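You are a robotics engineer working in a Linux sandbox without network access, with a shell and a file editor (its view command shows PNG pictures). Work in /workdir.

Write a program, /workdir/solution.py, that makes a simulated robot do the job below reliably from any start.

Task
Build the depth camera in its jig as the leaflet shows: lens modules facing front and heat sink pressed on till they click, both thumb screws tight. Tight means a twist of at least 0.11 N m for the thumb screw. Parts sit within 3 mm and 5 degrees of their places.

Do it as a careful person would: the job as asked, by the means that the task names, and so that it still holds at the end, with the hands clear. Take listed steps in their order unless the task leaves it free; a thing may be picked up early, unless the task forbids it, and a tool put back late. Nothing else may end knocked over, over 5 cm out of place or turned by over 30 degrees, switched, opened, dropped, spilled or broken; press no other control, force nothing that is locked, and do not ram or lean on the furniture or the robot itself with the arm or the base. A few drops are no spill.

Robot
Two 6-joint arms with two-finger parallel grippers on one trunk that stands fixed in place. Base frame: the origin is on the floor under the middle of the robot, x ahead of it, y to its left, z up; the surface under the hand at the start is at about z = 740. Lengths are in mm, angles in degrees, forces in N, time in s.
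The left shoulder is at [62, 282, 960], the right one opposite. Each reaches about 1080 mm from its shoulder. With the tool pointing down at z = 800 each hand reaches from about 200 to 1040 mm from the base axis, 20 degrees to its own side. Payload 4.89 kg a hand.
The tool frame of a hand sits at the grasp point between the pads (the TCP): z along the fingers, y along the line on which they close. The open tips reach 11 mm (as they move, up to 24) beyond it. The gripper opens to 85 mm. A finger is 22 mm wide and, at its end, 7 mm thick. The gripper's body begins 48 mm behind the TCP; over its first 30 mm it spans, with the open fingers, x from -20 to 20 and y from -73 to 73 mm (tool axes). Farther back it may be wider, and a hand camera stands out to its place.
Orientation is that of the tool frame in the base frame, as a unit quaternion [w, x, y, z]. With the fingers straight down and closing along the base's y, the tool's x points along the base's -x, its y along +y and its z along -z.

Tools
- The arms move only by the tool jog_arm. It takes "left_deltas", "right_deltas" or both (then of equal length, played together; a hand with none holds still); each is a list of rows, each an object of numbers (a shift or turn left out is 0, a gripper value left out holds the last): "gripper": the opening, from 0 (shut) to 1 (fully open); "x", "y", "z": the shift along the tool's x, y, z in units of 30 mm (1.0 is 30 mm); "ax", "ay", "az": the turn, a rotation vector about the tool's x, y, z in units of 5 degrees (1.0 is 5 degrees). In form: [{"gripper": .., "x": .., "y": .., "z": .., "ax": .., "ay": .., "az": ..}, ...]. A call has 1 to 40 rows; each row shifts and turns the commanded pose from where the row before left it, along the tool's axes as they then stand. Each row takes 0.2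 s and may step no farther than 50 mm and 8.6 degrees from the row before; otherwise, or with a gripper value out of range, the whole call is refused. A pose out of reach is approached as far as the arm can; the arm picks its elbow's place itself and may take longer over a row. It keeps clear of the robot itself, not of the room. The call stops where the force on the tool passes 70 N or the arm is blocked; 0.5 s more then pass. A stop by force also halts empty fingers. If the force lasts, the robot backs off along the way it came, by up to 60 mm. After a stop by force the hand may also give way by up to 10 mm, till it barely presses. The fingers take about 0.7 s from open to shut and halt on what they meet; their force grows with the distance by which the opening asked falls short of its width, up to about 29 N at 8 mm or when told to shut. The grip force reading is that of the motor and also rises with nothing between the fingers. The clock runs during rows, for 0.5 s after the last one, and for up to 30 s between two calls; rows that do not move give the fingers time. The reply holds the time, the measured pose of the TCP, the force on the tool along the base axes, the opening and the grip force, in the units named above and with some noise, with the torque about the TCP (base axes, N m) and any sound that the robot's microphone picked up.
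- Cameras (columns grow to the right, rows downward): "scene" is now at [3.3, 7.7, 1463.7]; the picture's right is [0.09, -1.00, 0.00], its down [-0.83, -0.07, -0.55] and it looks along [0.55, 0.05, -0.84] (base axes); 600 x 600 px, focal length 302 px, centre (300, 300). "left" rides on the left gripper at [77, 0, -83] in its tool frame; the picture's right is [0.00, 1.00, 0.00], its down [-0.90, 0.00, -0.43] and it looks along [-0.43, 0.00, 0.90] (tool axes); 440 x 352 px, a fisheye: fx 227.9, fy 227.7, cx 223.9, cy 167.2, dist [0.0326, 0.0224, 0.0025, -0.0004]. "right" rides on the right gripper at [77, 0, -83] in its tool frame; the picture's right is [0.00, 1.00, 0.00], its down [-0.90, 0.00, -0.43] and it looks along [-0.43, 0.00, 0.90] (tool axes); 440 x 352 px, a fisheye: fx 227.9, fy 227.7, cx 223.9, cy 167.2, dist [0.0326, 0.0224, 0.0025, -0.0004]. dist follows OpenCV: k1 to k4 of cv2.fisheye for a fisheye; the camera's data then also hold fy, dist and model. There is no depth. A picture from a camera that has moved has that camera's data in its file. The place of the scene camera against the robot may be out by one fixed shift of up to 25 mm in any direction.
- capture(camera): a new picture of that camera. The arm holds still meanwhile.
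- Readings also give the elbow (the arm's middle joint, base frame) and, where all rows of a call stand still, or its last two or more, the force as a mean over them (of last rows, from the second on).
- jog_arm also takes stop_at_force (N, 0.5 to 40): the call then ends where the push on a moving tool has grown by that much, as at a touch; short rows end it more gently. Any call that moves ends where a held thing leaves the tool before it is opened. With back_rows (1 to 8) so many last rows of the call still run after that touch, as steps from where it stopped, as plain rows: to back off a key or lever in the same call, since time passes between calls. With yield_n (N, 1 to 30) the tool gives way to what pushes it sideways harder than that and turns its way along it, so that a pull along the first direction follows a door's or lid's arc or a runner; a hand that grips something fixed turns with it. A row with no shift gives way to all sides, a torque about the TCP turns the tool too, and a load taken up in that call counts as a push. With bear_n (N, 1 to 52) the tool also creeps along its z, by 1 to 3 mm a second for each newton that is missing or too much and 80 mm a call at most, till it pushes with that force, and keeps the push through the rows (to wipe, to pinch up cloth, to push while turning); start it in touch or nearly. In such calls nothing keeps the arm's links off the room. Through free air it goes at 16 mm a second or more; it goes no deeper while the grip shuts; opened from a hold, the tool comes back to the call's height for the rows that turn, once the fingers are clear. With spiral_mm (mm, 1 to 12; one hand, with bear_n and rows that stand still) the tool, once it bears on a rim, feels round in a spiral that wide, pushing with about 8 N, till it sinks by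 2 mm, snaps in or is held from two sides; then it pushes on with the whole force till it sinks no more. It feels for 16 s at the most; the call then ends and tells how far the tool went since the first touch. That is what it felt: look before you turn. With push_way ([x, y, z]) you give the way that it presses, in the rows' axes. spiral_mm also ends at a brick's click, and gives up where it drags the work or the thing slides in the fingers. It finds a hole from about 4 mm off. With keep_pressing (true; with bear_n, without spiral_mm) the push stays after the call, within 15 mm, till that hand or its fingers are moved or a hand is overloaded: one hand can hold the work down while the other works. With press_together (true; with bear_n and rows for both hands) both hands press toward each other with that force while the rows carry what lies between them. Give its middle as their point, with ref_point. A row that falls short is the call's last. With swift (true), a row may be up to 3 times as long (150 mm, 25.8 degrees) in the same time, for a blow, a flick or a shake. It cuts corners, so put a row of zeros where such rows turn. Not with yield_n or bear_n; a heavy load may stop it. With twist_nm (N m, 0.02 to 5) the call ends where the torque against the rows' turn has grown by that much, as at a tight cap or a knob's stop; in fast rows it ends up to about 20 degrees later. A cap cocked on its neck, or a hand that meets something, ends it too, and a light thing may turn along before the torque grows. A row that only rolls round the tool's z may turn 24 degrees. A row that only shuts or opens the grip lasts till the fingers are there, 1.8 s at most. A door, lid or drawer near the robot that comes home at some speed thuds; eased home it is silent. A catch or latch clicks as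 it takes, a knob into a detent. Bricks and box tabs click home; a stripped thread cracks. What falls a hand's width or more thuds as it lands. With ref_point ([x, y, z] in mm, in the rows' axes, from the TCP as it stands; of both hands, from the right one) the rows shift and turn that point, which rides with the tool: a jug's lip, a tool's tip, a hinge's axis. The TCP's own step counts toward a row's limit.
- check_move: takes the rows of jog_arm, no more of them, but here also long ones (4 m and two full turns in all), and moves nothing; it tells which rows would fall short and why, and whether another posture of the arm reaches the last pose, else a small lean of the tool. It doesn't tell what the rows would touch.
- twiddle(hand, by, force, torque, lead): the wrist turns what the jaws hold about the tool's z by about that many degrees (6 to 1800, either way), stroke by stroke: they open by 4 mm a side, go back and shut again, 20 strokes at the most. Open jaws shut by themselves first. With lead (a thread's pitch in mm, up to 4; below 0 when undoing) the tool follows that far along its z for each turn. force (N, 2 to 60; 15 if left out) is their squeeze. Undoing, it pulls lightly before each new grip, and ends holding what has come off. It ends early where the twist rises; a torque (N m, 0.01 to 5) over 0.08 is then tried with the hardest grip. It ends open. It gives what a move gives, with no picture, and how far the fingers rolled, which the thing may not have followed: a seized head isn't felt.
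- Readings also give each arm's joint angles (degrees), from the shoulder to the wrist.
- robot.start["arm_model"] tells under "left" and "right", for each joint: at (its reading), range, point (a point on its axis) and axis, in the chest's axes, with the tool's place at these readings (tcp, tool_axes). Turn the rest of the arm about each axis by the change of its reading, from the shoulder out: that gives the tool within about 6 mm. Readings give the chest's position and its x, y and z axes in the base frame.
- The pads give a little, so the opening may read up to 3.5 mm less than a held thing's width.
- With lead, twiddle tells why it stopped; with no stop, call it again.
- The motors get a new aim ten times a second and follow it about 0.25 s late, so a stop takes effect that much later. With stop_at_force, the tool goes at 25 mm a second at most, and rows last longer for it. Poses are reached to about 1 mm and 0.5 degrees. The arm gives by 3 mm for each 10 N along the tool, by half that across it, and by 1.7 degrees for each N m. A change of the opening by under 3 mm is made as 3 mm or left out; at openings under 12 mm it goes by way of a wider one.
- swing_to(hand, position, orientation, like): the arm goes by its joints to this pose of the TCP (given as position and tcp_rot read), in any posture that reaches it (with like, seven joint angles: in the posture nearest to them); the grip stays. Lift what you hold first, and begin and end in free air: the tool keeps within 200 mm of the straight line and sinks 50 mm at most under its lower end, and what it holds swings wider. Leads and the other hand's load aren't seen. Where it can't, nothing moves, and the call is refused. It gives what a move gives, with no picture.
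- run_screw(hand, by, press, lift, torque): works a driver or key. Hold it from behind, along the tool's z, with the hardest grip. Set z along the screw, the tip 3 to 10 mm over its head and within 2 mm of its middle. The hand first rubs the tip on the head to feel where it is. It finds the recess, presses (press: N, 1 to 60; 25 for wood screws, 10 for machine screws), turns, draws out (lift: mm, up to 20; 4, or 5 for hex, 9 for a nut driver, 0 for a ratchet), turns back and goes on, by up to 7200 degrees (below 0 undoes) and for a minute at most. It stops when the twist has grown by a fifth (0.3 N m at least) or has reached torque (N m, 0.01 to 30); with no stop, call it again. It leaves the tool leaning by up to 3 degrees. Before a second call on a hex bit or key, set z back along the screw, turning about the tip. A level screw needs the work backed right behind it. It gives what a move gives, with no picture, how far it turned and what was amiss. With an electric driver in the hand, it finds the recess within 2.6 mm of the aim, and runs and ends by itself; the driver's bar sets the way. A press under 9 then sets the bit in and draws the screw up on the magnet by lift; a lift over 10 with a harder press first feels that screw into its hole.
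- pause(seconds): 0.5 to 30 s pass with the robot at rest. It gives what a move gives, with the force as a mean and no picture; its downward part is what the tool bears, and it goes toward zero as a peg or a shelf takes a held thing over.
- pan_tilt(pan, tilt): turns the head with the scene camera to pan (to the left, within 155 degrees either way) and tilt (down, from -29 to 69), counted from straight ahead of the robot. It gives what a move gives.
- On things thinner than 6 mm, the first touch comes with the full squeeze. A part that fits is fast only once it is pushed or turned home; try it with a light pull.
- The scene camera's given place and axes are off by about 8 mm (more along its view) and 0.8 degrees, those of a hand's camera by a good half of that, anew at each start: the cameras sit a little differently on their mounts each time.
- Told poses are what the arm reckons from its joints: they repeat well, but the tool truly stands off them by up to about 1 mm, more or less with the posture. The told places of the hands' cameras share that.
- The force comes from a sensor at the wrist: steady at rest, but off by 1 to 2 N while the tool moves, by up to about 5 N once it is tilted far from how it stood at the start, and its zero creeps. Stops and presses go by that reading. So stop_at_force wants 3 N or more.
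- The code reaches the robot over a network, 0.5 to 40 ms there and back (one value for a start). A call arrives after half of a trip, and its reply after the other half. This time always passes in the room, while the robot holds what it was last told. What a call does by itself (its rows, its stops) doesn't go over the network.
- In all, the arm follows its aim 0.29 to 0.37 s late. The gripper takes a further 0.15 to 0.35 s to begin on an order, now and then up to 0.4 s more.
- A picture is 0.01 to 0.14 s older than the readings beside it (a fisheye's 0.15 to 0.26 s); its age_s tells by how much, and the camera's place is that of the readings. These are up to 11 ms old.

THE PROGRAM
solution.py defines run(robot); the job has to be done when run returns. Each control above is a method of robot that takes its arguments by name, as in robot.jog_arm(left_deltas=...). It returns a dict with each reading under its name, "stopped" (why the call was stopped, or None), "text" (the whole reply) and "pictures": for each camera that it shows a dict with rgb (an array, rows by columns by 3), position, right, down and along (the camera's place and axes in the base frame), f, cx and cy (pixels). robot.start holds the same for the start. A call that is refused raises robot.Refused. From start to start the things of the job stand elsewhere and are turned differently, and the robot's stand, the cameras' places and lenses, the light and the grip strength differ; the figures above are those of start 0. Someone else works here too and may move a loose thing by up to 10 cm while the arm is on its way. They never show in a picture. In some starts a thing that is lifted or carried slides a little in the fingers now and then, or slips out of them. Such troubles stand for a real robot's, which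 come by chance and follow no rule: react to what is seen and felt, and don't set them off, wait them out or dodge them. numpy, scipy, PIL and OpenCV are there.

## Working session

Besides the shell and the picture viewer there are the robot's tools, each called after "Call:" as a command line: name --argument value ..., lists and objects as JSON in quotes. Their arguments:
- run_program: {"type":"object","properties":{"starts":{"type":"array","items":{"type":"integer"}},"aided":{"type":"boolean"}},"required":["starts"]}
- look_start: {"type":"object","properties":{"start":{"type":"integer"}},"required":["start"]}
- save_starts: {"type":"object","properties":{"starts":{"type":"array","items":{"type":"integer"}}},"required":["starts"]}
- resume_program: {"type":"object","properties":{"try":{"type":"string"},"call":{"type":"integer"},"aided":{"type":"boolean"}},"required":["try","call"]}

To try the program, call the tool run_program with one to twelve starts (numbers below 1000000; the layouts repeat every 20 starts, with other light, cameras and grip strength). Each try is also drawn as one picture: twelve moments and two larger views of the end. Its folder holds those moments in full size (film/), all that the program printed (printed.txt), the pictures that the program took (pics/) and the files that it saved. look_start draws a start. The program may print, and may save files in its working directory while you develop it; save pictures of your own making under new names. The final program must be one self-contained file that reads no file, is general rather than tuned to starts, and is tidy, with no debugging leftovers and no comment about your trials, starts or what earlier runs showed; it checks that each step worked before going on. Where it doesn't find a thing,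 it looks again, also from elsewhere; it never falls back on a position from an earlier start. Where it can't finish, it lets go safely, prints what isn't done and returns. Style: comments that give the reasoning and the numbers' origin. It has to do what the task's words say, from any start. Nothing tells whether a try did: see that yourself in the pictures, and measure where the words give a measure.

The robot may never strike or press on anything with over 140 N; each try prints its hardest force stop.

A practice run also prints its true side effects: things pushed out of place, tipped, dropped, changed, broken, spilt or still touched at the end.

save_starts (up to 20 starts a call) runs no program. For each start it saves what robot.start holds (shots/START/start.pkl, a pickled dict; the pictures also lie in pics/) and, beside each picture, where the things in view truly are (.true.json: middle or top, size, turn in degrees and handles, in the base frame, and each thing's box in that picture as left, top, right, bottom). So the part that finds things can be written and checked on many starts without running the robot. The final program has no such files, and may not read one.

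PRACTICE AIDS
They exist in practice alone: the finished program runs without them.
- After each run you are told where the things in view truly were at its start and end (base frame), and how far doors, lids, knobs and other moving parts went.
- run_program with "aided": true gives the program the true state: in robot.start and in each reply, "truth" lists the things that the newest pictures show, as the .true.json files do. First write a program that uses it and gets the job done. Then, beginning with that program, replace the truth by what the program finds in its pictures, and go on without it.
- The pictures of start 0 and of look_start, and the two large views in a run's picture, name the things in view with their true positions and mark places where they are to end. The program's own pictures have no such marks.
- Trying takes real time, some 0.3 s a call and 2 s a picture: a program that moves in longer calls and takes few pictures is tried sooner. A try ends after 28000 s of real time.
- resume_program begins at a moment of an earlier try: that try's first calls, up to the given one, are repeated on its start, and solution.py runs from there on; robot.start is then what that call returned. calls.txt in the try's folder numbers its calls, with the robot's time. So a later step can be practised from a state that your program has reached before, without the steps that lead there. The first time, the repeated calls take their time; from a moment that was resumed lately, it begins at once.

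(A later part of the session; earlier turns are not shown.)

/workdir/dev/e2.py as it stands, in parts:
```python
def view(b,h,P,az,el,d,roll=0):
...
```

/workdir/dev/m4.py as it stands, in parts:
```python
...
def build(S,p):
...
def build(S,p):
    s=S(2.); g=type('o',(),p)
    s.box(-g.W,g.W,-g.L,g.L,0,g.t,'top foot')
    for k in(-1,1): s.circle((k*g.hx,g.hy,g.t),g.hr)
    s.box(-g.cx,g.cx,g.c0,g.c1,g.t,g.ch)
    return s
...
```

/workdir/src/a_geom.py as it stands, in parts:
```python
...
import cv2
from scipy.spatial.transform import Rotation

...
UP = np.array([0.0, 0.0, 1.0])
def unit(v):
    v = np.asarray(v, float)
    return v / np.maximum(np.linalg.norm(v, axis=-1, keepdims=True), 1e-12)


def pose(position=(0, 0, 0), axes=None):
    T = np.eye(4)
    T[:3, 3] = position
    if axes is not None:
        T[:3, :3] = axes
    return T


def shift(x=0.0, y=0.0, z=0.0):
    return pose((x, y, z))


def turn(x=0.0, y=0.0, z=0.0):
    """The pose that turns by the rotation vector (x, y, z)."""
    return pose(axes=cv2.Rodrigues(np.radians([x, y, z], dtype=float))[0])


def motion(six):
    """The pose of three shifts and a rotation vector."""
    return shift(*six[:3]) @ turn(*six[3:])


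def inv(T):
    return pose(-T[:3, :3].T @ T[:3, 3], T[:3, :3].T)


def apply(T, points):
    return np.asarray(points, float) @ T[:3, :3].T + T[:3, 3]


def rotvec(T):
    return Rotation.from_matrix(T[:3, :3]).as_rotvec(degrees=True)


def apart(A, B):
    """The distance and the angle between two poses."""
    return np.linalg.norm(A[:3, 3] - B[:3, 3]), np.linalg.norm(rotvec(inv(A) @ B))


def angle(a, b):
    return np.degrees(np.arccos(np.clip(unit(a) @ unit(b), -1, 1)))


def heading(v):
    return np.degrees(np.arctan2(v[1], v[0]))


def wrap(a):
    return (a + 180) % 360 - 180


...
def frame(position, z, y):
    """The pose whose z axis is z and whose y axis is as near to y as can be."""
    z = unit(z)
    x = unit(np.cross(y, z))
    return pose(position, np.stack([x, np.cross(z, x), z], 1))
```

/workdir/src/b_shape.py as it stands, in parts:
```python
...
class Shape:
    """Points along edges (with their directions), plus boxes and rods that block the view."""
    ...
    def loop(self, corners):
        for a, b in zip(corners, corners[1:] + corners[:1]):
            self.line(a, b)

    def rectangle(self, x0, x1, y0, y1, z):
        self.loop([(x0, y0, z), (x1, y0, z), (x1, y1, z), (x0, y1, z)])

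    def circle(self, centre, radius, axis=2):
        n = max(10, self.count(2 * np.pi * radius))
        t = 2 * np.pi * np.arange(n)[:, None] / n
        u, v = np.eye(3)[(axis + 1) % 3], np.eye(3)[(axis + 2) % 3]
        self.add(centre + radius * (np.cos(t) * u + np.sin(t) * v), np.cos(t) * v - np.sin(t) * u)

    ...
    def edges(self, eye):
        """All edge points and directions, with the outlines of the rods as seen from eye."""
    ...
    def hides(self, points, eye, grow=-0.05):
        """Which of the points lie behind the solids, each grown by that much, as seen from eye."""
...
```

View /workdir/v/a.png

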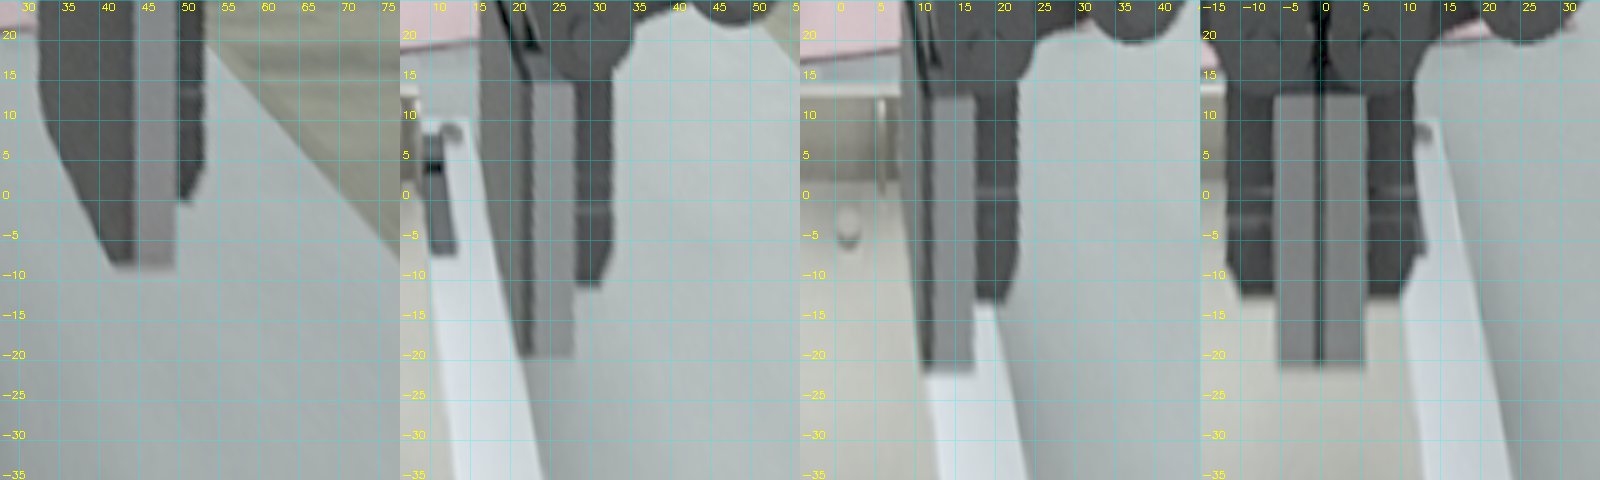

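```bash
cd /workdir; cat > src/c_parts.py <<'E'


# ---------------------------------------------------------------------------
# The things. All sizes were measured on the parts with the hand cameras.
# Each part's frame is that of the finished camera seen from its front: x to the
# right, y to the back, z up.
# ---------------------------------------------------------------------------
BENCH_Z = 740.0      # the task's figure for the bench top
PAD_Z = 745.0        # the foam pads are 5 mm thick
JIG_Z = 750.0        # the jig's plate is 10 mm thick

CASE_FLOOR, CASE_TOP = 4.0, 36.0
POSTS = [(-40.0, 48.0), (40.0, 48.0)]
SOCKETS = {"red": (-30.0, -27.0), "yellow": (0.0, -27.0), "blue": (30.0, -27.0), "heat sink": (0.0, 27.0)}
BOARD_TOP, CAN_TOP = 2.0, 16.0
BOARD_IN_CASE = shift(0, -7, 7)     # the board's holes (y = 29) on the case's pins (y = 22)
PLATE_IN_CASE = shift(0, -56.1, CASE_FLOOR)
COVER_IN_CASE = shift(0, 0, CASE_TOP + 3)
HEAD_RADIUS, HEAD_HEIGHT, SHAFT_LENGTH = 9.0, 13.5, 9.3
TUBE_HEIGHT = 16.0


def case_shape():
    """The case with its jig; the origin is the middle of the case's underside."""
    s = Shape(3.0)
    s.box(-51.5, 51.5, -61, 61, 0, CASE_FLOOR, "")
    s.box(-51.5, 51.5, 58.3, 61, 0, CASE_TOP, "")
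    s.loop([(x, y, CASE_TOP) for x, y in [(-51.4, -60.9), (-51.4, 60.9), (51.4, 60.9), (51.4, -60.9),
                                          (48.6, -60.9), (48.6, 58.1), (-48.6, 58.1), (-48.6, -60.9)]])
    s.line((-48, 58.1, CASE_FLOOR), (48, 58.1, CASE_FLOOR))
    s.box(-76.7, 76.7, -83.4, 83.4, -10, -0.3, "top")
    for k in (-1, 1):
        s.box(k * 48.6, k * 51.4, -60.9, 60.9, 0, CASE_TOP, "")
        s.line((k * 48.6, -50, CASE_FLOOR), (k * 48.6, 58, CASE_FLOOR))
        s.rod((k * 40, 48.1, CASE_FLOOR), CASE_TOP - CASE_FLOOR, 5.75)
        s.circle((k * 40, 48.1, CASE_TOP), 2.6)
        for y0, y1 in ((-60.9, -58.7), (-53.5, -51.3)):
            s.box(k * 43.7, k * 48.6, y0, y1, CASE_FLOOR, 33.8, "top")
        for j in (-1, 1):
            s.line((k * 51.4, j * 60.9, 10), (k * 51.4, j * 60.9, CASE_TOP))
            s.circle((k * 69.1, j * 76.1, -0.3), 4.9)
            s.box(k * 30, k * 52, j * 61.5, j * 71.5, -0.3, 2.5, "")
            s.box(k * 52, k * 62, j * 35, j * 71.5, -0.3, 8, "")
    return s


def board_shape():
    """The origin is the middle of the board's underside. The metal can is its handle."""
    s = Shape(2.5)
    s.box(-41.8, 41.8, -40.8, 40.8, 0, BOARD_TOP, "top")
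    s.box(-19.8, 19.8, -1.8, 9.7, BOARD_TOP, CAN_TOP - 0.3, "top sides")
    s.rectangle(-8.2, 8.2, 19.8, 34.2, 2.5)
    for k in (-1, 1):
        s.circle((k * 33, 29, BOARD_TOP), 2.65)
    for name, (x, y) in SOCKETS.items():
        a, b = (18.55, 9.55) if name == "heat sink" else (9.55, 8.55)
        for wall in (0, 1.95):
            s.rectangle(x - a - wall, x + a + wall, y - b - wall, y + b + wall, 4.6)
    return s


def lens_shape():
    """The origin is the middle of the foot; the barrel points to -y."""
    s = Shape(1.5)
    s.box(-9, 9, -8, 8, 0.8, 18.5)
    s.rod((0, -13.5, 10), 5.5, 5.85, axis=1)
    return s


def sink_shape():
    """The origin is the middle of the foot; five fins run along x."""
    s = Shape(2.0)
    s.box(-17.9, 17.9, -9, 9, 1.5, 17.7, "top sides")
    for y in np.arange(-7.1, 8, 2.03):
        s.line((-17, y, 17.7), (17, y, 17.7))
    return s


def plate_shape():
    """The origin is the middle of the lower edge."""
    s = Shape(2.0)
    s.box(-47.2, 47.2, -1.85, 1.85, 3.6, 27.6, "")
    s.box(-43.6, 43.6, -1.85, 1.85, 0, 31.2, "")
    outline = [(-43.6, 0), (-47.2, 3.6), (-47.2, 27.6), (-43.6, 31.2), (43.6, 31.2), (47.2, 27.6), (47.2, 3.6), (43.6, 0)]
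    for y in (-1.85, 1.85):
        s.loop([(x, y, z) for x, z in outline])
        for x in (-30, 0, 30):
            s.circle((x, y, 15.6), 9.3, axis=1)
    for x, z in outline:
        s.line((x, -1.85, z), (x, 1.85, z))
    return s


def cover_shape():
    """The origin is the middle of the upper face; a rim under the cover fits into the case."""
    s = Shape(3.0)
    s.box(-51.3, 51.3, -60.9, 60.9, -3, 0, "top")
    s.box(-7.35, 7.35, -33.6, 29.1, 0, 11.6)
    for x, y in POSTS:
        s.circle((x, y, 0), 3.0)
        s.circle((x, y, 0), 3.0)    # twice, for only the holes tell the back from the front
    return s


def screw_shape():
    """The origin is where the shaft meets the head; z points out of the head."""
    s = Shape(1.5)
    s.rod((0, 0, 0.2), HEAD_HEIGHT - 0.2, HEAD_RADIUS)
    s.rod((0, 0, -SHAFT_LENGTH + 0.5), SHAFT_LENGTH - 0.3, 2.35, edges="sides foot")
    return s


def tube_shape():
    """A screw's stand on the pad; the origin is its mouth."""
    s = Shape(1.5)
    s.rod((0, 0, -TUBE_HEIGHT), TUBE_HEIGHT, 10.0)
    s.circle((0, 0, 0), 2.85)
    return s


def tip_reach(gap):
    """How far the finger tips stand beyond the TCP: they swing on 57.5 mm links, from 11 mm (open) to 24."""
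    return np.sqrt(57.5 ** 2 - (gap / 2 - 5.5) ** 2) - 33.0


def hand_shape(gap):
    """The gripper in its tool frame. Its edges are those of the pads that face the camera."""
    s, tip = Shape(1.5), tip_reach(gap)
    for k in (-1, 1):
        s.box(-11, 11, k * gap / 2, k * (gap / 2 + 7), tip - 38, tip, "")
        s.box(-8, 8, k * gap / 2, k * (gap / 2 + 13), tip - 38, tip - 6, "")
        s.box(-19, 19, k * gap / 2, k * (gap / 2 + 32), tip - 60, tip - 36, "")
    s.box(-25, 25, -75, 75, -90, tip - 60, "")
    s.box(-60, 40, -45, 45, -150, -75, "")
    return s


CASE, TUBE = case_shape(), tube_shape()
E
cat > src/d_view.py <<'E'


# ---------------------------------------------------------------------------
# Pictures, and fitting shapes to their edges.
# ---------------------------------------------------------------------------
class View:
    """One picture of a hand camera, with all that tells where it was taken from."""

    def __init__(self, picture, arm):
        self.rgb = picture["rgb"]
        # Scaled to one mean brightness, so that edge strengths mean the same in any light.
        self.image = self.rgb.astype(np.float32) * np.float32(140 / max(np.percentile(self.rgb, 70), 20))
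        self.size = np.array(self.rgb.shape[1::-1])
        self.focal = np.array([picture["f"], picture["fy"]])
        self.centre = np.array([picture["cx"], picture["cy"]])
        self.dist = np.asarray(picture["dist"], float)
        self.told = frame(picture["position"], picture["along"], picture["down"])
        self.tool = self.told @ inv(arm.told_mount)
        self.arm, self.gap = arm, arm.gap
        self.hand = hand_shape(arm.gap)

    @property
    def pose(self):
        return self.told @ self.arm.mount_error

    def pixels(self, local):
        """Points in the camera's own frame to pixels, by OpenCV's fisheye model."""
        r = np.maximum(np.hypot(local[..., 0], local[..., 1]), 1e-9)
        t = np.arctan2(r, local[..., 2])
        bent = t * np.polyval([*self.dist[::-1], 1.0], t * t)
        return local[..., :2] * (bent / r)[..., None] * self.focal + self.centre

    def project(self, points):
        return self.pixels(apply(inv(self.pose), points))

    def rays(self, uv):
        m = (np.asarray(uv, float) - self.centre) / self.focal
        bent = np.maximum(np.linalg.norm(m, axis=-1), 1e-9)
        t = bent
        for _ in range(10):
            t = bent / np.polyval([*self.dist[::-1], 1.0], t * t)
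        local = np.concatenate([m * (np.sin(t) / bent)[..., None], np.cos(t)[..., None]], -1)
        return local @ self.pose[:3, :3].T

    def on_plane(self, uv, z):
        d, eye = self.rays(uv), self.pose[:3, 3]
        return eye + d * ((z - eye[2]) / np.minimum(d[..., 2], -1e-3))[..., None]

    def sees(self, points, others=(), margin=4):
        """Which points (base frame) are in the picture and hidden neither by the hand nor by the others."""
        uv, eye = self.project(points), self.pose[:3, 3]
        free = ((uv > margin) & (uv < self.size - 1 - margin)).all(1)
        for shape, T, grow in [(self.hand, self.tool, 1.2)] + [(s, T, -0.05) for s, T in others]:
            free &= ~shape.hides(apply(inv(T), points), apply(inv(T), eye), grow)
        return free

    def outline(self, shape, T, others=()):
        """The visible edge points of a shape: in its own frame, in the picture, and their directions there."""
        eye = apply(inv(T), self.pose[:3, 3])
        points, tangents = shape.edges(eye)
        placed = apply(T, points)
        uv = self.project(placed)
        d = self.project(apply(T, points + tangents)) - uv
        keep = np.linalg.norm(d, axis=1) > 0.3 * self.focal[0] / np.linalg.norm(eye)    # not seen end on
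        if shape is not self.hand:
            keep &= ~shape.hides(points, eye) & self.sees(placed, others)
        return points[keep], uv[keep], unit(d[keep])


def sample(image, uv, how=cv2.INTER_LINEAR):
    flat = np.asarray(uv, np.float32).reshape(-1, np.shape(uv)[-2], 2)
    values = cv2.remap(image, flat[..., 0], flat[..., 1], how, borderMode=cv2.BORDER_REPLICATE)
    return values.reshape(*np.shape(uv)[:-1], -1)


class Matches:
    """For each visible edge point of a shape, the colour step in the picture within reach pixels across it."""

    def __init__(self, view, shape, T, reach, others=()):
        self.view = view
        self.points, uv, along = view.outline(shape, T, others)
        self.normals = along[:, ::-1] * [-1, 1]
        self.offsets = self.weights = np.zeros(len(uv))
        self.found = uv
        if not len(uv):
            return
        s = np.arange(-reach - 1.5, reach + 1.51, 0.25)
        across = uv[:, None] + s[:, None] * self.normals[:, None]
        profile = sum(sample(view.image, across + k * along[:, None], cv2.INTER_CUBIC) for k in (-1.2, 0, 1.2)) / 3
        slope = np.linalg.norm(ndimage.gaussian_filter1d(profile, 2, axis=1, order=1) * 4, axis=2)
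        before, here, after = slope[:, :-2], slope[:, 1:-1], slope[:, 2:]
        peaks = (here >= before) & (here > after) & (np.abs(s[1:-1]) <= reach)
        merit = peaks * np.minimum(here, 25) * np.exp(-0.5 * (s[1:-1] / (0.6 * reach)) ** 2)
        best = np.arange(len(uv)), merit.argmax(1)
        a, b, c = before[best], here[best], after[best]
        # Grain alone makes steps of up to about 3 grey levels a pixel; from 15 on an edge is beyond doubt.
        self.weights = np.clip((b - 3) / 12, 0, 1) * (merit[best] > 0)
        top = s[1:-1][best[1]] + 0.125 * (a - c) / np.minimum(a - 2 * b + c, -1e-6)
        self.offsets = np.where(self.weights > 0, top, 0)
        self.found = uv + self.offsets[:, None] * self.normals

    def errors(self, in_camera):
        return ((self.view.pixels(apply(in_camera, self.points)) - self.found) * self.normals).sum(1)

    def agreement(self):
        return self.weights * np.exp(-0.5 * (self.offsets / 0.7) ** 2)


def improve(errors, x, weights, scale, sigmas):
    """One robust Gauss-Newton step on errors(x), with a pull of x towards zero as loose as sigmas."""
    e = errors(x)
    J = np.stack([(errors(x + 0.01 * d) - e) / 0.01 for d in np.eye(len(x))], 1)
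    pull, step = 1 / np.asarray(sigmas, float) ** 2, np.zeros(len(x))
    for _ in range(5):
        w = weights / (1 + ((e + J @ step) / scale) ** 2) ** 2
        step = -np.linalg.solve(J.T @ (J * w[:, None]) + np.diag(pull), J.T @ (w * e) + pull * x)
    return x + step


def fit(shape, guess, views, sigmas, reaches=(3, 2, 1.5, 1.2), others=(), about=None):
    """Moves a shape onto its edges in the views. Gives the pose and the share of the edges that agree.

    sigmas are the shifts and turns to be expected, in the frame about (the guess itself if none is given).
    """
    about = guess if about is None else about
    own, x = inv(about) @ guess, np.zeros(6)
    cameras = [inv(view.pose) @ about for view in views]
    for reach in reaches:
        sets = [Matches(view, shape, about @ motion(x) @ own, reach, others) for view in views]

        def errors(x):
            T = motion(x) @ own
            return np.concatenate([m.errors(camera @ T) for m, camera in zip(sets, cameras)])

        x = improve(errors, x, np.concatenate([m.weights for m in sets]), 0.5 * reach, sigmas)
    T = about @ motion(x) @ own
    return T, agreement(shape, T, views, others)


def agreement(shape, T, views, others=()):
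    shares = np.concatenate([Matches(view, shape, T, 1.5, others).agreement() for view in views])
    return shares.sum() / (len(shares) + 8)    # a few chance hits on a mostly hidden shape must not count


def calibrate(arm, views, case):
    """Finds how the camera truly sits on the hand, and the case as this arm reckons it, from views of the case."""
    x = np.zeros(12)
    for reach in (6, 5, 4, 3, 2, 1.5, 1.2, 1.2):
        sets = [Matches(view, CASE, case @ motion(x[6:]), reach) for view in views]

        def errors(x):
            mount, T = motion(x[:6]), case @ motion(x[6:])
            return np.concatenate([m.errors(inv(m.view.told @ mount) @ T) for m in sets])

        # The task gives the mount's error as about 4 mm and half a degree.
        x = improve(errors, x, np.concatenate([m.weights for m in sets]), 0.5 * reach,
                    [4, 4, 4, 0.5, 0.5, 0.5, 20, 20, 1, 0.3, 0.3, 10])
        arm.mount_error = motion(x[:6])
    case = case @ motion(x[6:])
    return case, agreement(CASE, case, views)
E
sed -i 's/^from scipy.spatial.transform import Rotation/from scipy import ndimage\nfrom scipy.spatial.transform import Rotation/' src/a_geom.py
cat > src/f_arm.py <<'E'


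# ---------------------------------------------------------------------------
# The arms.
# ---------------------------------------------------------------------------
FULL_GAP = 85.0
FINGERS_DOWN = turn(y=180)     # the task's "straight down" pose: the camera is on the robot's side
GIVE = 0.3                     # mm for each newton along the tool, from the task


class Trouble(Exception):
    """A step did not come out as it should."""


def hand_down(position, bearing=0.0, lean=0.0):
    """The tool pointing down, its camera looking towards that heading; a lean above 0 raises the camera."""
    return shift(*position) @ turn(z=bearing) @ FINGERS_DOWN @ turn(y=-lean)


class Arm:
    def __init__(self, robot, side, state):
        self.robot, self.side, self.state = robot, side, state
        self.sign = 1 if side == "left" else -1
        self.aim = self.pose    # the commanded pose, which the rows of jog_arm build on
        picture = robot.start["pictures"][side]
        self.told_mount = inv(self.pose) @ frame(picture["position"], picture["along"], picture["down"])
        self.mount_error = np.eye(4)
        self.base_joint = np.array(robot.start["arm_model"][side]["point"][0][:2])
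        self.heard = ""

    @property
    def pose(self):
        w, x, y, z = self.state[self.side + "_tcp_rot"]
        return pose(self.state[self.side + "_position"], Rotation.from_quat([x, y, z, w]).as_matrix())

    @property
    def gap(self):
        return self.state[self.side + "_finger_gap"]

    @property
    def force(self):
        return np.array(self.state.get(self.side + "_mean force", self.state[self.side + "_ft_force"]))

    def call(self, control, **arguments):
        reply = getattr(self.robot, control)(**arguments)
        if "clock" in reply:
            self.state.clear()
            self.state.update(reply)
        self.heard += reply["text"]
        return reply

    def look(self):
        return View(self.call("capture", camera=self.side)["pictures"][self.side], self)

    def split(self, T):
        """A tool pose as its lean (a rotation vector) and its heading, counted from the middle of the wrist's range."""
        z = -T[:3, 2]
        lean = unit(np.cross(UP, z)) * angle(UP, z)
        bearing = heading(-(turn(*-lean) @ T)[:3, 0])
        return lean, wrap(bearing - self.middle(T[:3, 3]))

    def middle(self, position):
        """The heading of the arm's plane, at which the last joint reads 0. The wrist stands 134 mm off that plane."""
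        out = position[:2] - self.base_joint
        return heading(out) + self.sign * np.degrees(np.arcsin(134 / max(np.linalg.norm(out), 200)))

    def path(self, start, goal, step):
        """Poses along a straight line. The turn goes the way that keeps the last joint within its 175 degrees."""
        (lean0, roll0), (lean1, roll1) = self.split(start), self.split(goal)
        a, b = start[:3, 3], goal[:3, 3]
        bearing0, bearing1 = roll0 + self.middle(a), roll1 + self.middle(b)
        turning = np.linalg.norm(lean1 - lean0) + abs(bearing1 - bearing0)
        n = int(max(np.linalg.norm(b - a) / step, turning / 8)) + 1
        return [shift(*(a + t * (b - a))) @ turn(*(lean0 + t * (lean1 - lean0)))
                @ turn(z=bearing0 + t * (bearing1 - bearing0)) @ FINGERS_DOWN for t in np.arange(1, n + 1) / n]

    def rows(self, poses):
        steps = [inv(a) @ b for a, b in zip([self.aim] + poses, poses)]
        return [dict(zip(("x", "y", "z", "ax", "ay", "az"), map(float, [*(s[:3, 3] / 30), *(rotvec(s) / 5)])))
                for s in steps]

    def play(self, poses, gap=None, **options):
        """Runs through the poses. Gives the reason if the robot stopped on the way."""
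        for i in range(0, len(poses), 40):
            part = poses[i:i + 40]
            rows = self.rows(part)
            if gap is not None and i == 0:
                rows[0]["gripper"] = float(np.clip(gap / FULL_GAP, 0, 1))
            stopped = self.call("jog_arm", **{self.side + "_deltas": rows}, **options)["stopped"]
            self.aim = self.pose if stopped else part[-1]
            if stopped:
                return stopped
        return None

    def move(self, *goals, step=45.0, gap=None, **options):
        """Moves through free air, by way of each goal."""
        poses, start = [], self.aim
        for goal in goals:
            poses += self.path(poses[-1] if poses else start, goal, step)
        # Two rows of rest: the arm follows 0.37 s late at the worst, and a picture may be 0.26 s old.
        stopped = self.play(poses + poses[-1:] * 2, gap, **options)
        if apart(start, self.aim)[0] > 8 and apart(self.aim, self.pose)[0] > 0.5:
            self.aim = self.pose    # errors in the commanded pose must not add up
        return stopped

    def grip(self, gap):
        self.play([self.aim], gap)
        return self.gap
E
cat > dev/dbg.py <<'E'


# ---- dev only
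import json as _json, time as _time
_LOG=open('calls.jsonl','w') if not globals().get('OFFLINE') else None
_call=Arm.call
def _logged(self,control,**a):
    import sys
    t=_time.time(); r=_call(self,control,**a)
    f=sys._getframe(1); names=[]
    while f and len(names)<7: names.append(f.f_code.co_name); f=f.f_back
    d={k:v for k,v in r.items() if k not in('pictures',)}
    d.update(control=control,side=self.side,stack=names,aim=self.aim.round(4).tolist(),mount=self.mount_error.round(5).tolist(),told_mount=self.told_mount.round(5).tolist(),real=_time.time()-t,
             args={k:(len(v) if k.endswith('deltas') else v) for k,v in a.items()},tag=getattr(self,'tag',None))
    _LOG.write(_json.dumps(d,default=lambda o:np.asarray(o).tolist())+'\n'); _LOG.flush()
    for line in r['text'].split('\n'):
        if not line.startswith(('clock','left_','right_','chest','head pan','left joints','right joints')) and line.strip(): print('   >>',r.get('clock'),line[:300])
    return r
if _LOG: Arm.call=_logged
def fmt(T): return '%s %s'%(np.round(T[:3,3],2).tolist(),np.round(rotvec(T),2).tolist())
E
cat > dev/t1.py <<'E'


SH=dict(board=board_shape(),lens=lens_shape(),sink=sink_shape(),plate=plate_shape(),cover=cover_shape(),screw=screw_shape())
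def looking(arm,P,bearing,lean,d,off=(0,0)):
    T=hand_down((0,0,0),bearing,lean); C=T@arm.told_mount
    T[:3,3]=np.array(P)-C[:3,3]-C[:3,:3]@[off[0],off[1],d]; return T
def st(arm,tag,case=None):
    print(tag,'z %.2f aimz %.2f'%(arm.pose[2,3],arm.aim[2,3]),'dxy',np.round(arm.pose[:2,3]-arm.aim[:2,3],2),'F',arm.force,'gap',arm.gap,arm.state[arm.side+'_finger_force'])
def calib(arm,case):
    vs=[]
    for b,l,d in((0,0,210),(75*arm.sign*-1,22,175),(75*arm.sign,-15,185),(0,25,175)):
        arm.move(looking(arm,case[:3,3]+[0,0,18],b,l,d,(0,-15))); vs.append(arm.look())
        print(fmt(inv(arm.pose)@vs[-1].told))
    case,sc=calibrate(arm,vs,case); print('calib',fmt(case),sc,fmt(arm.mount_error))
    for v in vs: print(fmt(inv(case)@fit(CASE,case,[v],[3]*6)[0]))
    return case
def locate(arm,sh,T,bearing,d=170):
    vs=[]
    for l in(25,-10):
        arm.move(looking(arm,T[:3,3],bearing,l,d,(0,-10))); vs.append(arm.look())
    T,sc=fit(sh,T,vs,[5,5,5,8,8,5],(6,4,3,2,1.5,1.2)); print('located',fmt(T),sc); return T
def pick(arm,sh,T,G,w,big):
    goal=T@G
    arm.move(shift(z=45)@goal,gap=w+16)
    v=arm.look(); T2,sc=fit(sh,T,[v],[1,1,.3,.3,.3,1]); print('hover',fmt(inv(T)@T2),sc); T=T2; goal=T@G
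    arm.move(goal,step=15); st(arm,'down')
    arm.grip(0); st(arm,'gripped')
    H=inv(arm.pose)@T
    arm.move(shift(z=70)@goal,step=20); st(arm,'lifted')
    return H
def inhand(arm,sh,H,v,big):
    T,sc=fit(sh,v.tool@H,[v],[2,2,2 if big else .3,1,2,2],about=v.tool@shift(z=20))
    H2=inv(v.tool)@T; print('inhand',fmt(H2),'change',fmt(inv(H)@H2),sc); return H2
def lower(arm,goal,n=8,top=6,dz=1.2):
    arm.move(shift(z=top)@goal,step=10); st(arm,'above'); f0=arm.force
    for i in range(n):
        arm.play([shift(z=-dz)@arm.aim]*3); print('  h %.2f'%(arm.pose[2,3]-goal[2,3]),end=' '); st(arm,'')
        if abs(arm.force[2]-f0[2])>lower.limit: break
def run(robot):
    state=dict(robot.start); L,R=Arm(robot,'left',state),Arm(robot,'right',state)
    tr=robot.start['truth']
    def TT(n,z0,i=0,dy=0):
        t=sorted([t for t in tr if t['name']==n],key=lambda t:t['centre'][1])[i]
        return shift(t['centre'][0],t['centre'][1],t['foot_top_z'][0]+z0)@turn(z=t['yaw'])@shift(y=dy)
    R.move(hand_down((420,-480,1000)))
    case=calib(L,TT('camera case',0))
    # finger tips on the bench
    p=case[:3,3]+[-130,0,0]
    L.move(hand_down((p[0],p[1],800)),gap=20); lower.limit=6; lower(L,hand_down((p[0],p[1],740+tip_reach(20))),top=4)
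    L.move(hand_down((p[0],p[1],880)),gap=85)
    T=TT('circuit board',0); T=locate(L,SH['board'],T,28)
    G=shift(0,4,CAN_TOP-10+tip_reach(12))@FINGERS_DOWN
    if L.split(T@G)[1]**2>L.split(T@G@turn(z=180))[1]**2: G=G@turn(z=180)
    H=pick(L,SH['board'],T,G,12,True)
    H=inhand(L,SH['board'],H,L.look(),True)
    L.move(shift(z=45)@case@BOARD_IN_CASE@inv(H)); v=L.look()
    H=inhand(L,SH['board'],H,v,True)
    c2,sc=fit(CASE,case,[v],[1,1,.5,.1,.1,.3],others=[(SH['board'],v.tool@H)]); print('case',fmt(inv(case)@c2),sc)
    L.move(shift(z=15)@c2@BOARD_IN_CASE@inv(H),step=15)
    lower(L,c2@BOARD_IN_CASE@inv(H),n=16,top=10)
    L.grip(20); L.move(shift(z=60)@L.aim,step=15)
    B=locate(L,SH['board'],case@BOARD_IN_CASE,0,175); print('board in case',fmt(inv(case)@B))
    for i,(name,flip) in enumerate((('red',0),('blue',0),('yellow',0),('heat sink',0))):
        lens=i<3; sh=SH['lens' if lens else 'sink']
        T=TT('lens module',0,i,3) if lens else TT('heat sink',0)
        G=shift(0,-2.8,6+tip_reach(22))@FINGERS_DOWN if lens else shift(0,0,7+tip_reach(36))@turn(z=90)@FINGERS_DOWN
        if L.split(T@G)[1]**2>L.split(T@G@turn(z=180))[1]**2: G=G@turn(z=180)
        L.move(shift(z=30)@L.aim,gap=85)
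        T=locate(L,sh,T,heading(-(T@G)[:3,0]),160)
        H=pick(L,sh,T,G,22 if lens else 36,False)
        H=inhand(L,sh,H,L.look(),False)
        seat=shift(*SOCKETS[name],BOARD_TOP)
        L.move(shift(z=70)@B@seat@inv(H),shift(z=30)@B@seat@inv(H)); v=L.look()
        H=inhand(L,sh,H,v,False)
        B2,sc=fit(SH['board'],B,[v],[1,1,.3,.1,.1,.5],others=[(sh,v.tool@H),(CASE,case)]); print('board',fmt(inv(B)@B2),sc)
        lower.limit=22; lower(L,B2@seat@inv(H),n=14,top=5)
        L.play([shift(z=5)@L.aim]*3); st(L,'eased')
        L.grip(L.gap+5); L.move(shift(z=60)@L.aim,step=15)
    L.move(looking(L,B[:3,3],0,0,175),gap=85); L.look()
E
cat > build.sh <<'E'
#!/bin/bash
# build.sh [extra dev files]: solution.py = src/* + extras
cd /workdir; cat src/*.py "$@" > solution.py; python3 -m py_compile solution.py
E
chmod +x build.sh; ./build.sh dev/dbg.py dev/t1.py
```

```text
(no output)
```

Call:
run_program --starts '[19]' --aided true

```text
start 19: the program ran to its end; ended at 236 s after 171 calls; force stops 0; side effects: none; picture: runs/006_start19/film.png
truly, at the start (base frame, mm): circuit board middle [522.0, 133.0, 761.0], turned 118.0 degrees; face plate middle [463.0, -279.0, 761.0], turned -82.0 degrees; camera cover middle [642.0, -247.0, 754.0], turned 7.0 degrees; lens module middle [439.0, 113.0, 754.0], turned -91.0 degrees; lens module middle [441.0, 243.0, 754.0], turned -91.0 degrees; lens module middle [440.0, 178.0, 754.0], turned -91.0 degrees; heat sink middle [544.0, 242.0, 754.0], turned -91.0 degrees; thumb screw middle [552.0, -373.0, 763.0], turned 98.0 degrees; thumb screw middle [637.0, -365.0, 754.0], turned 96.0 degrees; parts pad middle [542.0, -298.0, 750.0], turned -82.0 degrees; camera case middle [595.0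, -70.0, 768.0], turned -90.0 degrees; parts pad middle [503.0, 177.0, 746.0], turned -91.0 degrees; treat box lid flap middle [560.0, -489.0, 741.0], turned to 0.0 degrees (shut 90.0, open 0.0); black plug middle [530.0, 409.0, 746.0], turned -90.0 degrees; camera leaflet middle [831.0, 7.0, 873.0], turned -86.0 degrees; treat box lid middle [560.0, -590.0, 741.0], turned to 0.0 degrees (shut 90.0, open 0.0)
truly, at the end (base frame, mm): circuit board middle [588.0, -69.0, 766.0], turned -90.0 degrees; face plate middle [463.0, -279.0, 761.0], turned -82.0 degrees; camera cover middle [642.0, -247.0, 754.0], turned 7.0 degrees; lens module middle [558.0, -39.0, 770.0], turned -89.0 degrees; lens module middle [558.0, -69.0, 770.0], turned -91.0 degrees; lens module middle [558.0, -99.0, 770.0], turned -91.0 degrees; heat sink middle [615.0, -69.0, 770.0], turned -90.0 degrees; thumb screw middle [552.0, -373.0, 763.0], turned 98.0 degrees; thumb screw middle [637.0, -365.0, 754.0], turned 96.0 degrees; camera case middle [595.0, -70.0, 768.0], turned -90.0 degrees; camera leaflet middle [831.0, 7.0, 873.0], turned -86.0 degrees; parts pad middle [542.0, -298.0, 750.0], turned -82.0 degrees; parts pad middle [503.0, 177.0, 746.0], turned -91.0 degrees; treat box left lid wing middle [449.0, -587.0, 741.0], turned to 0.0 degrees (shut 90.0, open 0.0); treat box lid flap middle [560.0, -489.0, 741.0], turned to 0.0 degrees (shut 90.0, open 0.0); treat box lid middle [560.0, -590.0, 741.0], turned to 0.0 degrees (shut 90.0, open 0.0)
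truly, parts that move: treat box lid flap turns from 90 (shut) to 0 (open) degrees: 0 at the start, 0 to 0 on the way, 0 at the end; treat box lid turns from 90 (shut) to 0 (open) degrees: 0 at the start, 0 to 0 on the way, 0 at the end; treat box left lid wing turns from 90 (shut) to 0 (open) degrees: 0 at the start, 0 to 0 on the way, 0 at the end; treat box left back ear turns from 90 (shut) to 0 (open) degrees: 0 at the start, 0 to 0 on the way, 0 at the end; treat box back wall turns from 90 (shut) to 0 (open) degrees: -0 at the start, -0 to -0 on the way, -0 at the end
0.71 16.96] gap 21.6 30.3
   >> 184.8 heard: snap
  h -0.19  z 791.20 aimz 783.19 dxy [-0.72 -0.29] F [-5.33  1.01 18.19] gap 21.6 29.7
  h -0.29  z 791.10 aimz 781.99 dxy [-0.62 -0.29] F [-7.03  1.43 20.19] gap 21.6 30.2
  h -0.29  z 791.10 aimz 780.79 dxy [-0.62 -0.39] F [-7.69  1.81 22.52] gap 21.6 29.9
eased z 791.10 aimz 785.79 dxy [-0.82 -0.29] F [-2.75 -0.59 11.68] gap 21.6 29.6
   >> None taken
   >> None taken
located [545.02, 241.8, 743.61] [-0.68, 0.67, -91.06] 0.8778224040913671
   >> None taken
hover [0.1, 0.57, 0.02] [-0.08, -0.0, -0.01] 0.825194010830709
down z 773.70 aimz 773.70 dxy [0. 0.] F [0.3  0.19 0.07] gap 52.4 0.0
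gripped z 773.80 aimz 773.70 dxy [0. 0.] F [0.12 0.19 0.27] gap 36.0 29.4
lifted z 843.90 aimz 843.90 dxy [0. 0.] F [ 0.06  0.1  -0.17] gap 36.0 30.0
   >> None taken
inhand [-1.52, -0.4, 30.11] [-126.81, 126.11, -2.08] change [-0.01, 0.95, 0.05] [1.42, 0.13, -0.28] 0.8984613225574621
   >> None taken
inhand [-1.69, -0.38, 30.09] [-126.61, 125.89, -2.64] change [-0.02, 0.17, 0.02] [0.47, 0.05, -0.01] 0.7995173090940964
board [-0.56, 1.01, 0.14] [-0.01, -0.01, -0.34] 0.4151893773805532
above z 795.60 aimz 795.60 dxy [0. 0.] F [ 0.13  0.22 -0.16] gap 36.0 29.2
  h 2.92  z 793.60 aimz 794.40 dxy [ 0.9 -0.1] F [0.12 0.18 0.18] gap 36.0 29.3
  h 2.02  z 792.70 aimz 793.20 dxy [ 0.8 -0.4] F [ 0.08 -0.13  0.06] gap 36.0 30.0
  h 0.82  z 791.50 aimz 792.00 dxy [ 0.8 -0.3] F [0.03 0.13 0.43] gap 36.0 29.6
  h 0.32  z 791.00 aimz 790.80 dxy [ 0.9 -0.3] F [-0.07  0.29  1.66] gap 36.0 29.0
  h 0.32  z 791.00 aimz 789.60 dxy [ 0.8 -0.4] F [0.15 0.55 4.47] gap 36.0 29.6
  h 0.22  z 790.90 aimz 788.40 dxy [ 1.  -0.6] F [-0.73  0.97  6.82] gap 36.0 29.5
  h 0.22  z 790.90 aimz 787.20 dxy [ 0.9 -0.7] F [0.58 0.94 8.6 ] gap 36.0 29.8
  h 0.12  z 790.80 aimz 786.00 dxy [ 0.8 -0.9] F [ 0.26  1.18 10.42] gap 36.0 29.2
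  h 0.02  z 790.70 aimz 784.80 dxy [ 0.8 -0.8] F [ 1.000e-02 -3.000e-01  1.235e+01] gap 36.0 29.3
  h 0.02  z 790.70 aimz 783.60 dxy [ 0.7 -1. ] F [-0.41  1.78 14.63] gap 36.0 29.4
  h -0.18  z 790.50 aimz 782.40 dxy [ 0.8 -1. ] F [-0.64  0.17 16.41] gap 36.0 29.7
   >> 226.8 heard: snap
  h -1.08  z 789.60 aimz 781.20 dxy [ 1.  -0.9] F [-1.22  0.82 17.  ] gap 36.0 29.5
  h -1.28  z 789.40 aimz 780.00 dxy [ 1.  -1.1] F [-2.21  3.15 20.58] gap 36.0 30.1
  h -1.88  z 788.80 aimz 778.80 dxy [ 1.3 -1. ] F [-2.03  1.25 21.64] gap 36.0 29.5
eased z 788.90 aimz 783.80 dxy [ 1.3 -0.9] F [ 0.4  -0.92 11.12] gap 36.0 29.6
   >> None taken
```

```bash
cd /workdir; ls runs/006*; head -150 runs/006*/printed.txt
```

```text
calls.jsonl
calls.txt
film
film.png
pics
printed.txt
solution.py
   >> None taken
[76.4, -0.1, -83.5] [-19.98, -20.04, 88.33]
   >> None taken
[76.49, 0.56, -83.8] [-19.94, -20.05, 88.39]
   >> None taken
[76.97, -0.79, -83.4] [-19.96, -20.02, 88.42]
   >> None taken
[76.25, -0.27, -83.08] [-20.01, -20.08, 88.38]
calib [595.72, -70.04, 750.7] [0.05, -0.12, -90.2] 0.7889303373523241 [1.71, 1.4, 3.46] [-0.37, 0.07, -0.08]
[-0.0, 0.04, -0.33] [-0.02, 0.01, -0.01]
[-0.34, -0.13, 0.48] [-0.07, 0.06, -0.05]
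[0.02, 0.11, -0.4] [-0.19, 0.05, 0.01]
[-0.06, -0.25, 0.13] [0.18, 0.11, 0.02]
above z 767.60 aimz 767.60 dxy [0. 0.] F [ 0.58 -0.03  0.24] gap 19.6 0.1
  h 2.18  z 766.50 aimz 766.40 dxy [-0.2  0. ] F [ 0.5  -0.34  0.2 ] gap 19.6 0.1
  h 1.28  z 765.60 aimz 765.20 dxy [-0.2  0.1] F [ 0.14 -0.06  0.24] gap 19.6 0.0
  h 0.28  z 764.60 aimz 764.00 dxy [-0.4  0.1] F [ 0.24 -0.06  0.27] gap 19.6 0.1
  h -0.42  z 763.90 aimz 762.80 dxy [-0.3  0.2] F [-0.13  0.29  2.37] gap 20.0 0.1
  h -0.42  z 763.90 aimz 761.60 dxy [-0.3  0.2] F [-0.67  0.91  5.05] gap 20.0 0.0
  h -0.42  z 763.90 aimz 760.40 dxy [-0.3  0.2] F [-1.16  1.41  7.45] gap 20.0 0.0
   >> None taken
   >> None taken
located [521.88, 132.42, 753.84] [-0.06, -0.57, 117.83] 0.8013439382375338
   >> None taken
hover [-0.18, -0.48, 0.14] [0.05, 0.13, -0.12] 0.8394441697099325
down z 784.50 aimz 784.46 dxy [ 0.22 -0.3 ] F [0.76 0.   0.32] gap 28.3 0.0
gripped z 784.60 aimz 784.46 dxy [ 0.22 -0.3 ] F [0.62 0.05 0.58] gap 12.0 30.4
lifted z 854.10 aimz 854.46 dxy [-0.08 -0.3 ] F [ 0.03  0.01 -0.62] gap 12.0 30.3
   >> None taken
inhand [0.91, 3.95, 30.46] [-179.71, -0.33, -0.07] change [0.36, -0.04, 0.18] [0.24, 0.38, -0.34] 0.7948734605669084
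   >> None taken
inhand [0.91, 3.88, 30.37] [-179.81, -0.48, -0.48] change [-0.0, 0.08, 0.09] [-0.1, 0.26, -0.09] 0.7500359922121088
case [0.21, -0.45, -0.22] [-0.05, 0.02, 0.16] 0.8796094900939192
above z 798.10 aimz 797.83 dxy [-0.11  0.13] F [ 0.35  0.15 -0.09] gap 12.0 29.4
  h 8.77  z 796.60 aimz 796.63 dxy [-0.11  0.33] F [0.55 0.02 0.15] gap 12.0 29.8
  h 7.87  z 795.70 aimz 795.43 dxy [0.09 0.33] F [ 0.56 -0.1   0.01] gap 12.0 30.3
  h 6.77  z 794.60 aimz 794.23 dxy [-0.01  0.13] F [ 0.38  0.08 -0.11] gap 12.0 29.4
  h 5.57  z 793.40 aimz 793.03 dxy [-0.01  0.33] F [ 0.14 -0.01 -0.05] gap 12.0 30.2
  h 4.67  z 792.50 aimz 791.83 dxy [0.19 0.33] F [ 0.07 -0.11  0.04] gap 12.0 30.0
  h 3.27  z 791.10 aimz 790.63 dxy [0.09 0.33] F [0.5  0.26 0.03] gap 12.0 30.1
  h 2.27  z 790.10 aimz 789.43 dxy [0.09 0.33] F [ 0.65 -0.18  1.75] gap 12.0 29.7
  h 2.17  z 790.00 aimz 788.23 dxy [0.09 0.43] F [0.37 0.06 4.91] gap 12.0 29.5
  h 2.17  z 790.00 aimz 787.03 dxy [0.09 0.43] F [-0.15  0.14  7.19] gap 12.0 29.7
   >> None taken
   >> None taken
located [588.83, -69.64, 758.47] [0.03, 0.22, -89.87] 0.7347309897965064
board in case [-0.37, -6.88, 7.79] [-0.23, 0.2, 0.33]
   >> None taken
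   >> None taken
located [442.77, 112.9, 745.88] [-0.2, -0.16, -91.59] 0.8710854051334426
   >> None taken
hover [0.15, 0.05, -0.03] [0.02, -0.07, 0.12] 0.87403827961176
down z 776.40 aimz 776.40 dxy [0. 0.] F [ 0.37 -0.04 -0.21] gap 38.0 0.0
gripped z 776.50 aimz 776.40 dxy [0. 0.] F [0.15 0.1  0.1 ] gap 21.6 29.3
lifted z 845.90 aimz 846.09 dxy [-0.13 -0.28] F [-0.08  0.48  0.16] gap 21.6 29.8
   >> None taken
inhand [-0.85, 2.68, 30.62] [1.49, -179.46, 0.9] change [0.5, 0.24, 0.04] [0.6, 0.01, -1.11] 0.7331594902693096
   >> None taken
inhand [-0.81, 2.68, 30.66] [1.12, -179.62, 1.14] change [-0.03, -0.0, -0.03] [0.15, -0.16, 0.24] 0.768623614648548
board [-0.79, -0.08, 0.13] [0.02, 0.01, -0.25] 0.6592432923376039
above z 796.60 aimz 796.43 dxy [-0.18 -0.1 ] F [ 0.03 -0.02  0.19] gap 21.6 30.0
  h 4.27  z 795.70 aimz 795.23 dxy [0.02 0.2 ] F [0.06 0.12 0.21] gap 21.6 29.9
  h 2.87  z 794.30 aimz 794.03 dxy [-0.18  0.1 ] F [0.04 0.11 1.03] gap 21.6 29.9
  h 2.87  z 794.30 aimz 792.83 dxy [-0.18 -0.  ] F [0.   0.2  2.85] gap 21.6 29.9
  h 2.67  z 794.10 aimz 791.63 dxy [-0.18  0.1 ] F [-0.33  0.85  4.83] gap 21.6 30.1
  h 0.97  z 792.40 aimz 790.43 dxy [-0.08  0.1 ] F [-0.68  0.79  6.78] gap 21.6 29.6
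  h 0.87  z 792.30 aimz 789.23 dxy [ 0.12 -0.  ] F [-0.62  0.97  7.73] gap 21.6 29.5
  h 0.77  z 792.20 aimz 788.03 dxy [ 0.02 -0.2 ] F [0.52 1.16 9.45] gap 21.6 30.3
  h 0.67  z 792.10 aimz 786.83 dxy [ 0.12 -0.9 ] F [ 0.19  1.44 11.57] gap 21.6 29.7
  h 0.67  z 792.10 aimz 785.63 dxy [ 0.22 -0.8 ] F [-0.38 -0.08 13.46] gap 21.6 30.2
  h 0.57  z 792.00 aimz 784.43 dxy [ 0.22 -0.8 ] F [-1.1   0.22 15.65] gap 21.6 30.1
  h 0.47  z 791.90 aimz 783.23 dxy [ 0.32 -0.8 ] F [-1.7  0.5 17.8] gap 21.6 29.8
   >> 107.0 heard: snap
  h -0.53  z 790.90 aimz 782.03 dxy [ 0.12 -0.6 ] F [-2.53  1.02 20.37] gap 21.6 29.6
  h -0.63  z 790.80 aimz 780.83 dxy [ 0.12 -0.8 ] F [-2.86  3.25 22.71] gap 21.6 29.5
eased z 790.90 aimz 785.83 dxy [ 0.12 -0.8 ] F [-0.1  -0.75 12.07] gap 21.6 29.4
   >> None taken
   >> None taken
located [444.34, 178.09, 746.05] [0.48, -0.92, -90.14] 0.9032516397746476
   >> None taken
hover [-0.12, -0.28, 0.0] [-0.0, -0.07, -0.12] 0.8864309376732324
down z 776.70 aimz 776.70 dxy [0. 0.] F [ 0.71  0.22 -0.05] gap 38.4 0.0
gripped z 776.70 aimz 776.70 dxy [0. 0.] F [0.6  0.21 0.16] gap 21.6 30.2
lifted z 846.20 aimz 846.20 dxy [0. 0.] F [0.2  0.31 0.24] gap 21.6 29.6
   >> None taken
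inhand [-0.84, 2.79, 30.71] [-0.12, 179.61, -0.65] change [0.34, 0.17, -0.01] [0.34, -0.37, 0.02] 0.7222476561726547
   >> None taken
inhand [-0.66, 2.83, 30.67] [0.73, 179.72, -0.82] change [-0.19, 0.04, 0.04] [0.11, 0.12, 0.54] 0.6618634819672488
board [0.15, 0.62, 0.48] [0.03, -0.0, -1.18] 0.6692674436634852
above z 796.00 aimz 796.00 dxy [0. 0.] F [ 0.49 -0.05  0.21] gap 21.6 29.6
  h 3.48  z 795.10 aimz 794.80 dxy [ 0.1 -0.1] F [0.11 0.1  0.44] gap 21.6 29.7
  h 2.18  z 793.80 aimz 793.60 dxy [ 0.1 -0.1] F [0.45 0.43 0.71] gap 21.6 29.7
  h 1.38  z 793.00 aimz 792.40 dxy [0.3 0. ] F [0.45 0.35 0.79] gap 21.6 29.7
  h 1.18  z 792.80 aimz 791.20 dxy [0.3 0. ] F [0.39 0.48 2.95] gap 21.6 29.7
  h 1.18  z 792.80 aimz 790.00 dxy [ 0.4 -0.1] F [0.04 0.76 5.37] gap 21.6 30.4
  h 1.08  z 792.70 aimz 788.80 dxy [0.5 0.2] F [-0.15 -0.71  7.35] gap 21.6 29.6
  h 0.98  z 792.60 aimz 787.60 dxy [0.8 0. ] F [-0.61  1.25  9.48] gap 21.6 29.0
  h 0.98  z 792.60 aimz 786.40 dxy [ 0.9 -0.3] F [-1.55  0.16 13.37] gap 21.6 29.9
  h 0.98  z 792.60 aimz 785.20 dxy [ 0.8 -0.2] F [-0.06 -0.22 15.15] gap 21.6 30.1
  h 0.78  z 792.40 aimz 784.00 dxy [ 0.7 -0.5] F [-0.47  2.   17.32] gap 21.6 29.9
   >> 144.2 heard: snap
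  h -0.12  z 791.50 aimz 782.80 dxy [ 0.4 -0.3] F [-1.31  0.67 17.65] gap 21.6 29.6
  h -0.12  z 791.50 aimz 781.60 dxy [ 0.5 -0.3] F [-3.56  1.21 19.93] gap 21.6 29.2
  h -0.22  z 791.40 aimz 780.40 dxy [ 0.6 -0.3] F [-3.99  1.6  21.9 ] gap 21.6 29.7
  h -0.42  z 791.20 aimz 779.20 dxy [ 0.7 -0.4] F [-4.5   1.72 23.65] gap 21.6 29.7
eased z 791.20 aimz 784.20 dxy [ 0.6 -0.4] F [-0.15 -0.3  15.45] gap 21.6 30.5
   >> None taken
   >> None taken
located [444.94, 242.89, 745.88] [0.16, -0.46, -90.82] 0.8667464473010191
   >> None taken
hover [0.11, 0.14, 0.03] [0.03, -0.06, 0.06] 0.869454191470136
down z 776.70 aimz 776.70 dxy [0. 0.] F [0.3  0.23 0.07] gap 38.4 0.0
gripped z 776.70 aimz 776.70 dxy [-0.1  0.1] F [0.03 0.19 0.24] gap 21.6 30.3
lifted z 845.80 aimz 846.12 dxy [ 0.04 -0.05] F [-0.06  0.45  0.1 ] gap 21.6 29.7
   >> None taken
inhand [-0.57, 2.82, 30.72] [-1.08, -179.98, 0.4] change [0.37, -0.41, 0.1] [0.31, -0.06, 0.49] 0.7551374454074652
   >> None taken
inhand [-0.46, 2.79, 30.62] [-0.96, -179.9, 0.77] change [-0.11, -0.03, 0.09] [0.23, 0.08, -0.08] 0.7667682425845826
board [-0.32, 1.25, 0.21] [0.0, 0.01, 0.33] 0.6159666567303536
above z 796.20 aimz 796.39 dxy [-0.12 -0.29] F [0.64 0.34 0.03] gap 21.6 29.9
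  h 3.81  z 795.20 aimz 795.19 dxy [-0.22 -0.19] F [0.49 0.39 0.  ] gap 21.6 30.0
  h 2.61  z 794.00 aimz 793.99 dxy [-0.32 -0.19] F [0.11 0.22 0.11] gap 21.6 29.5
  h 1.61  z 793.00 aimz 792.79 dxy [-0.42 -0.59] F [ 0.2   0.17 -0.28] gap 21.6 29.5
  h 1.21  z 792.60 aimz 791.59 dxy [-0.42 -0.69] F [0.08 0.41 1.42] gap 21.6 29.7
  h 1.11  z 792.50 aimz 790.39 dxy [-0.42 -0.79] F [-0.36  0.82  4.44] gap 21.6 29.5
  h 0.81  z 792.20 aimz 789.19 dxy [-0.52  0.01] F [-0.84 -0.84  6.43] gap 21.6 29.2
  h 0.71  z 792.10 aimz 787.99 dxy [-0.42 -0.19] F [-1.44  1.41  8.78] gap 21.6 29.9
  h 0.71  z 792.10 aimz 786.79 dxy [-0.42 -0.09] F [-1.94 -0.28 10.75] gap 21.6 29.3
  h 0.61  z 792.00 aimz 785.59 dxy [-0.42 -0.29] F [-2.6   2.18 13.29] gap 21.6 30.0
  h 0.51  z 791.90 aimz 784.39 dxy [-0.42 -0.29] F [-3.49  0.71 16.96] gap 21.6 30.3
   >> 184.8 heard: snap
  h -0.19  z 791.20 aimz 783.19 dxy [-0.72 -0.29] F [-5.33  1.01 18.19] gap 21.6 29.7
  h -0.29  z 791.10 aimz 781.99 dxy [-0.62 -0.29] F [-7.03  1.43 20.19] gap 21.6 30.2
  h -0.29  z 791.10 aimz 780.79 dxy [-0.62 -0.39] F [-7.69  1.81 22.52] gap 21.6 29.9
eased z 791.10 aimz 785.79 dxy [-0.82 -0.29] F [-2.75 -0.59 11.68] gap 21.6 29.6
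   >> None taken
   >> None taken
located [545.02, 241.8, 743.61] [-0.68, 0.67, -91.06] 0.8778224040913671
   >> None taken
hover [0.1, 0.57, 0.02] [-0.08, -0.0, -0.01] 0.825194010830709
down z 773.70 aimz 773.70 dxy [0. 0.] F [0.3  0.19 0.07] gap 52.4 0.0
gripped z 773.80 aimz 773.70 dxy [0. 0.] F [0.12 0.19 0.27] gap 36.0 29.4
lifted z 843.90 aimz 843.90 dxy [0. 0.] F [ 0.06  0.1  -0.17] gap 36.0 30.0
   >> None taken
inhand [-1.52, -0.4, 30.11] [-126.81, 126.11, -2.08] change [-0.01, 0.95, 0.05] [1.42, 0.13, -0.28] 0.8984613225574621
   >> None taken
inhand [-1.69, -0.38, 30.09] [-126.61, 125.89, -2.64] change [-0.02, 0.17, 0.02] [0.47, 0.05, -0.01] 0.7995173090940964
board [-0.56, 1.01, 0.14] [-0.01, -0.01, -0.34] 0.4151893773805532
above z 795.60 aimz 795.60 dxy [0. 0.] F [ 0.13  0.22 -0.16] gap 36.0 29.2
  h 2.92  z 793.60 aimz 794.40 dxy [ 0.9 -0.1] F [0.12 0.18 0.18] gap 36.0 29.3
```

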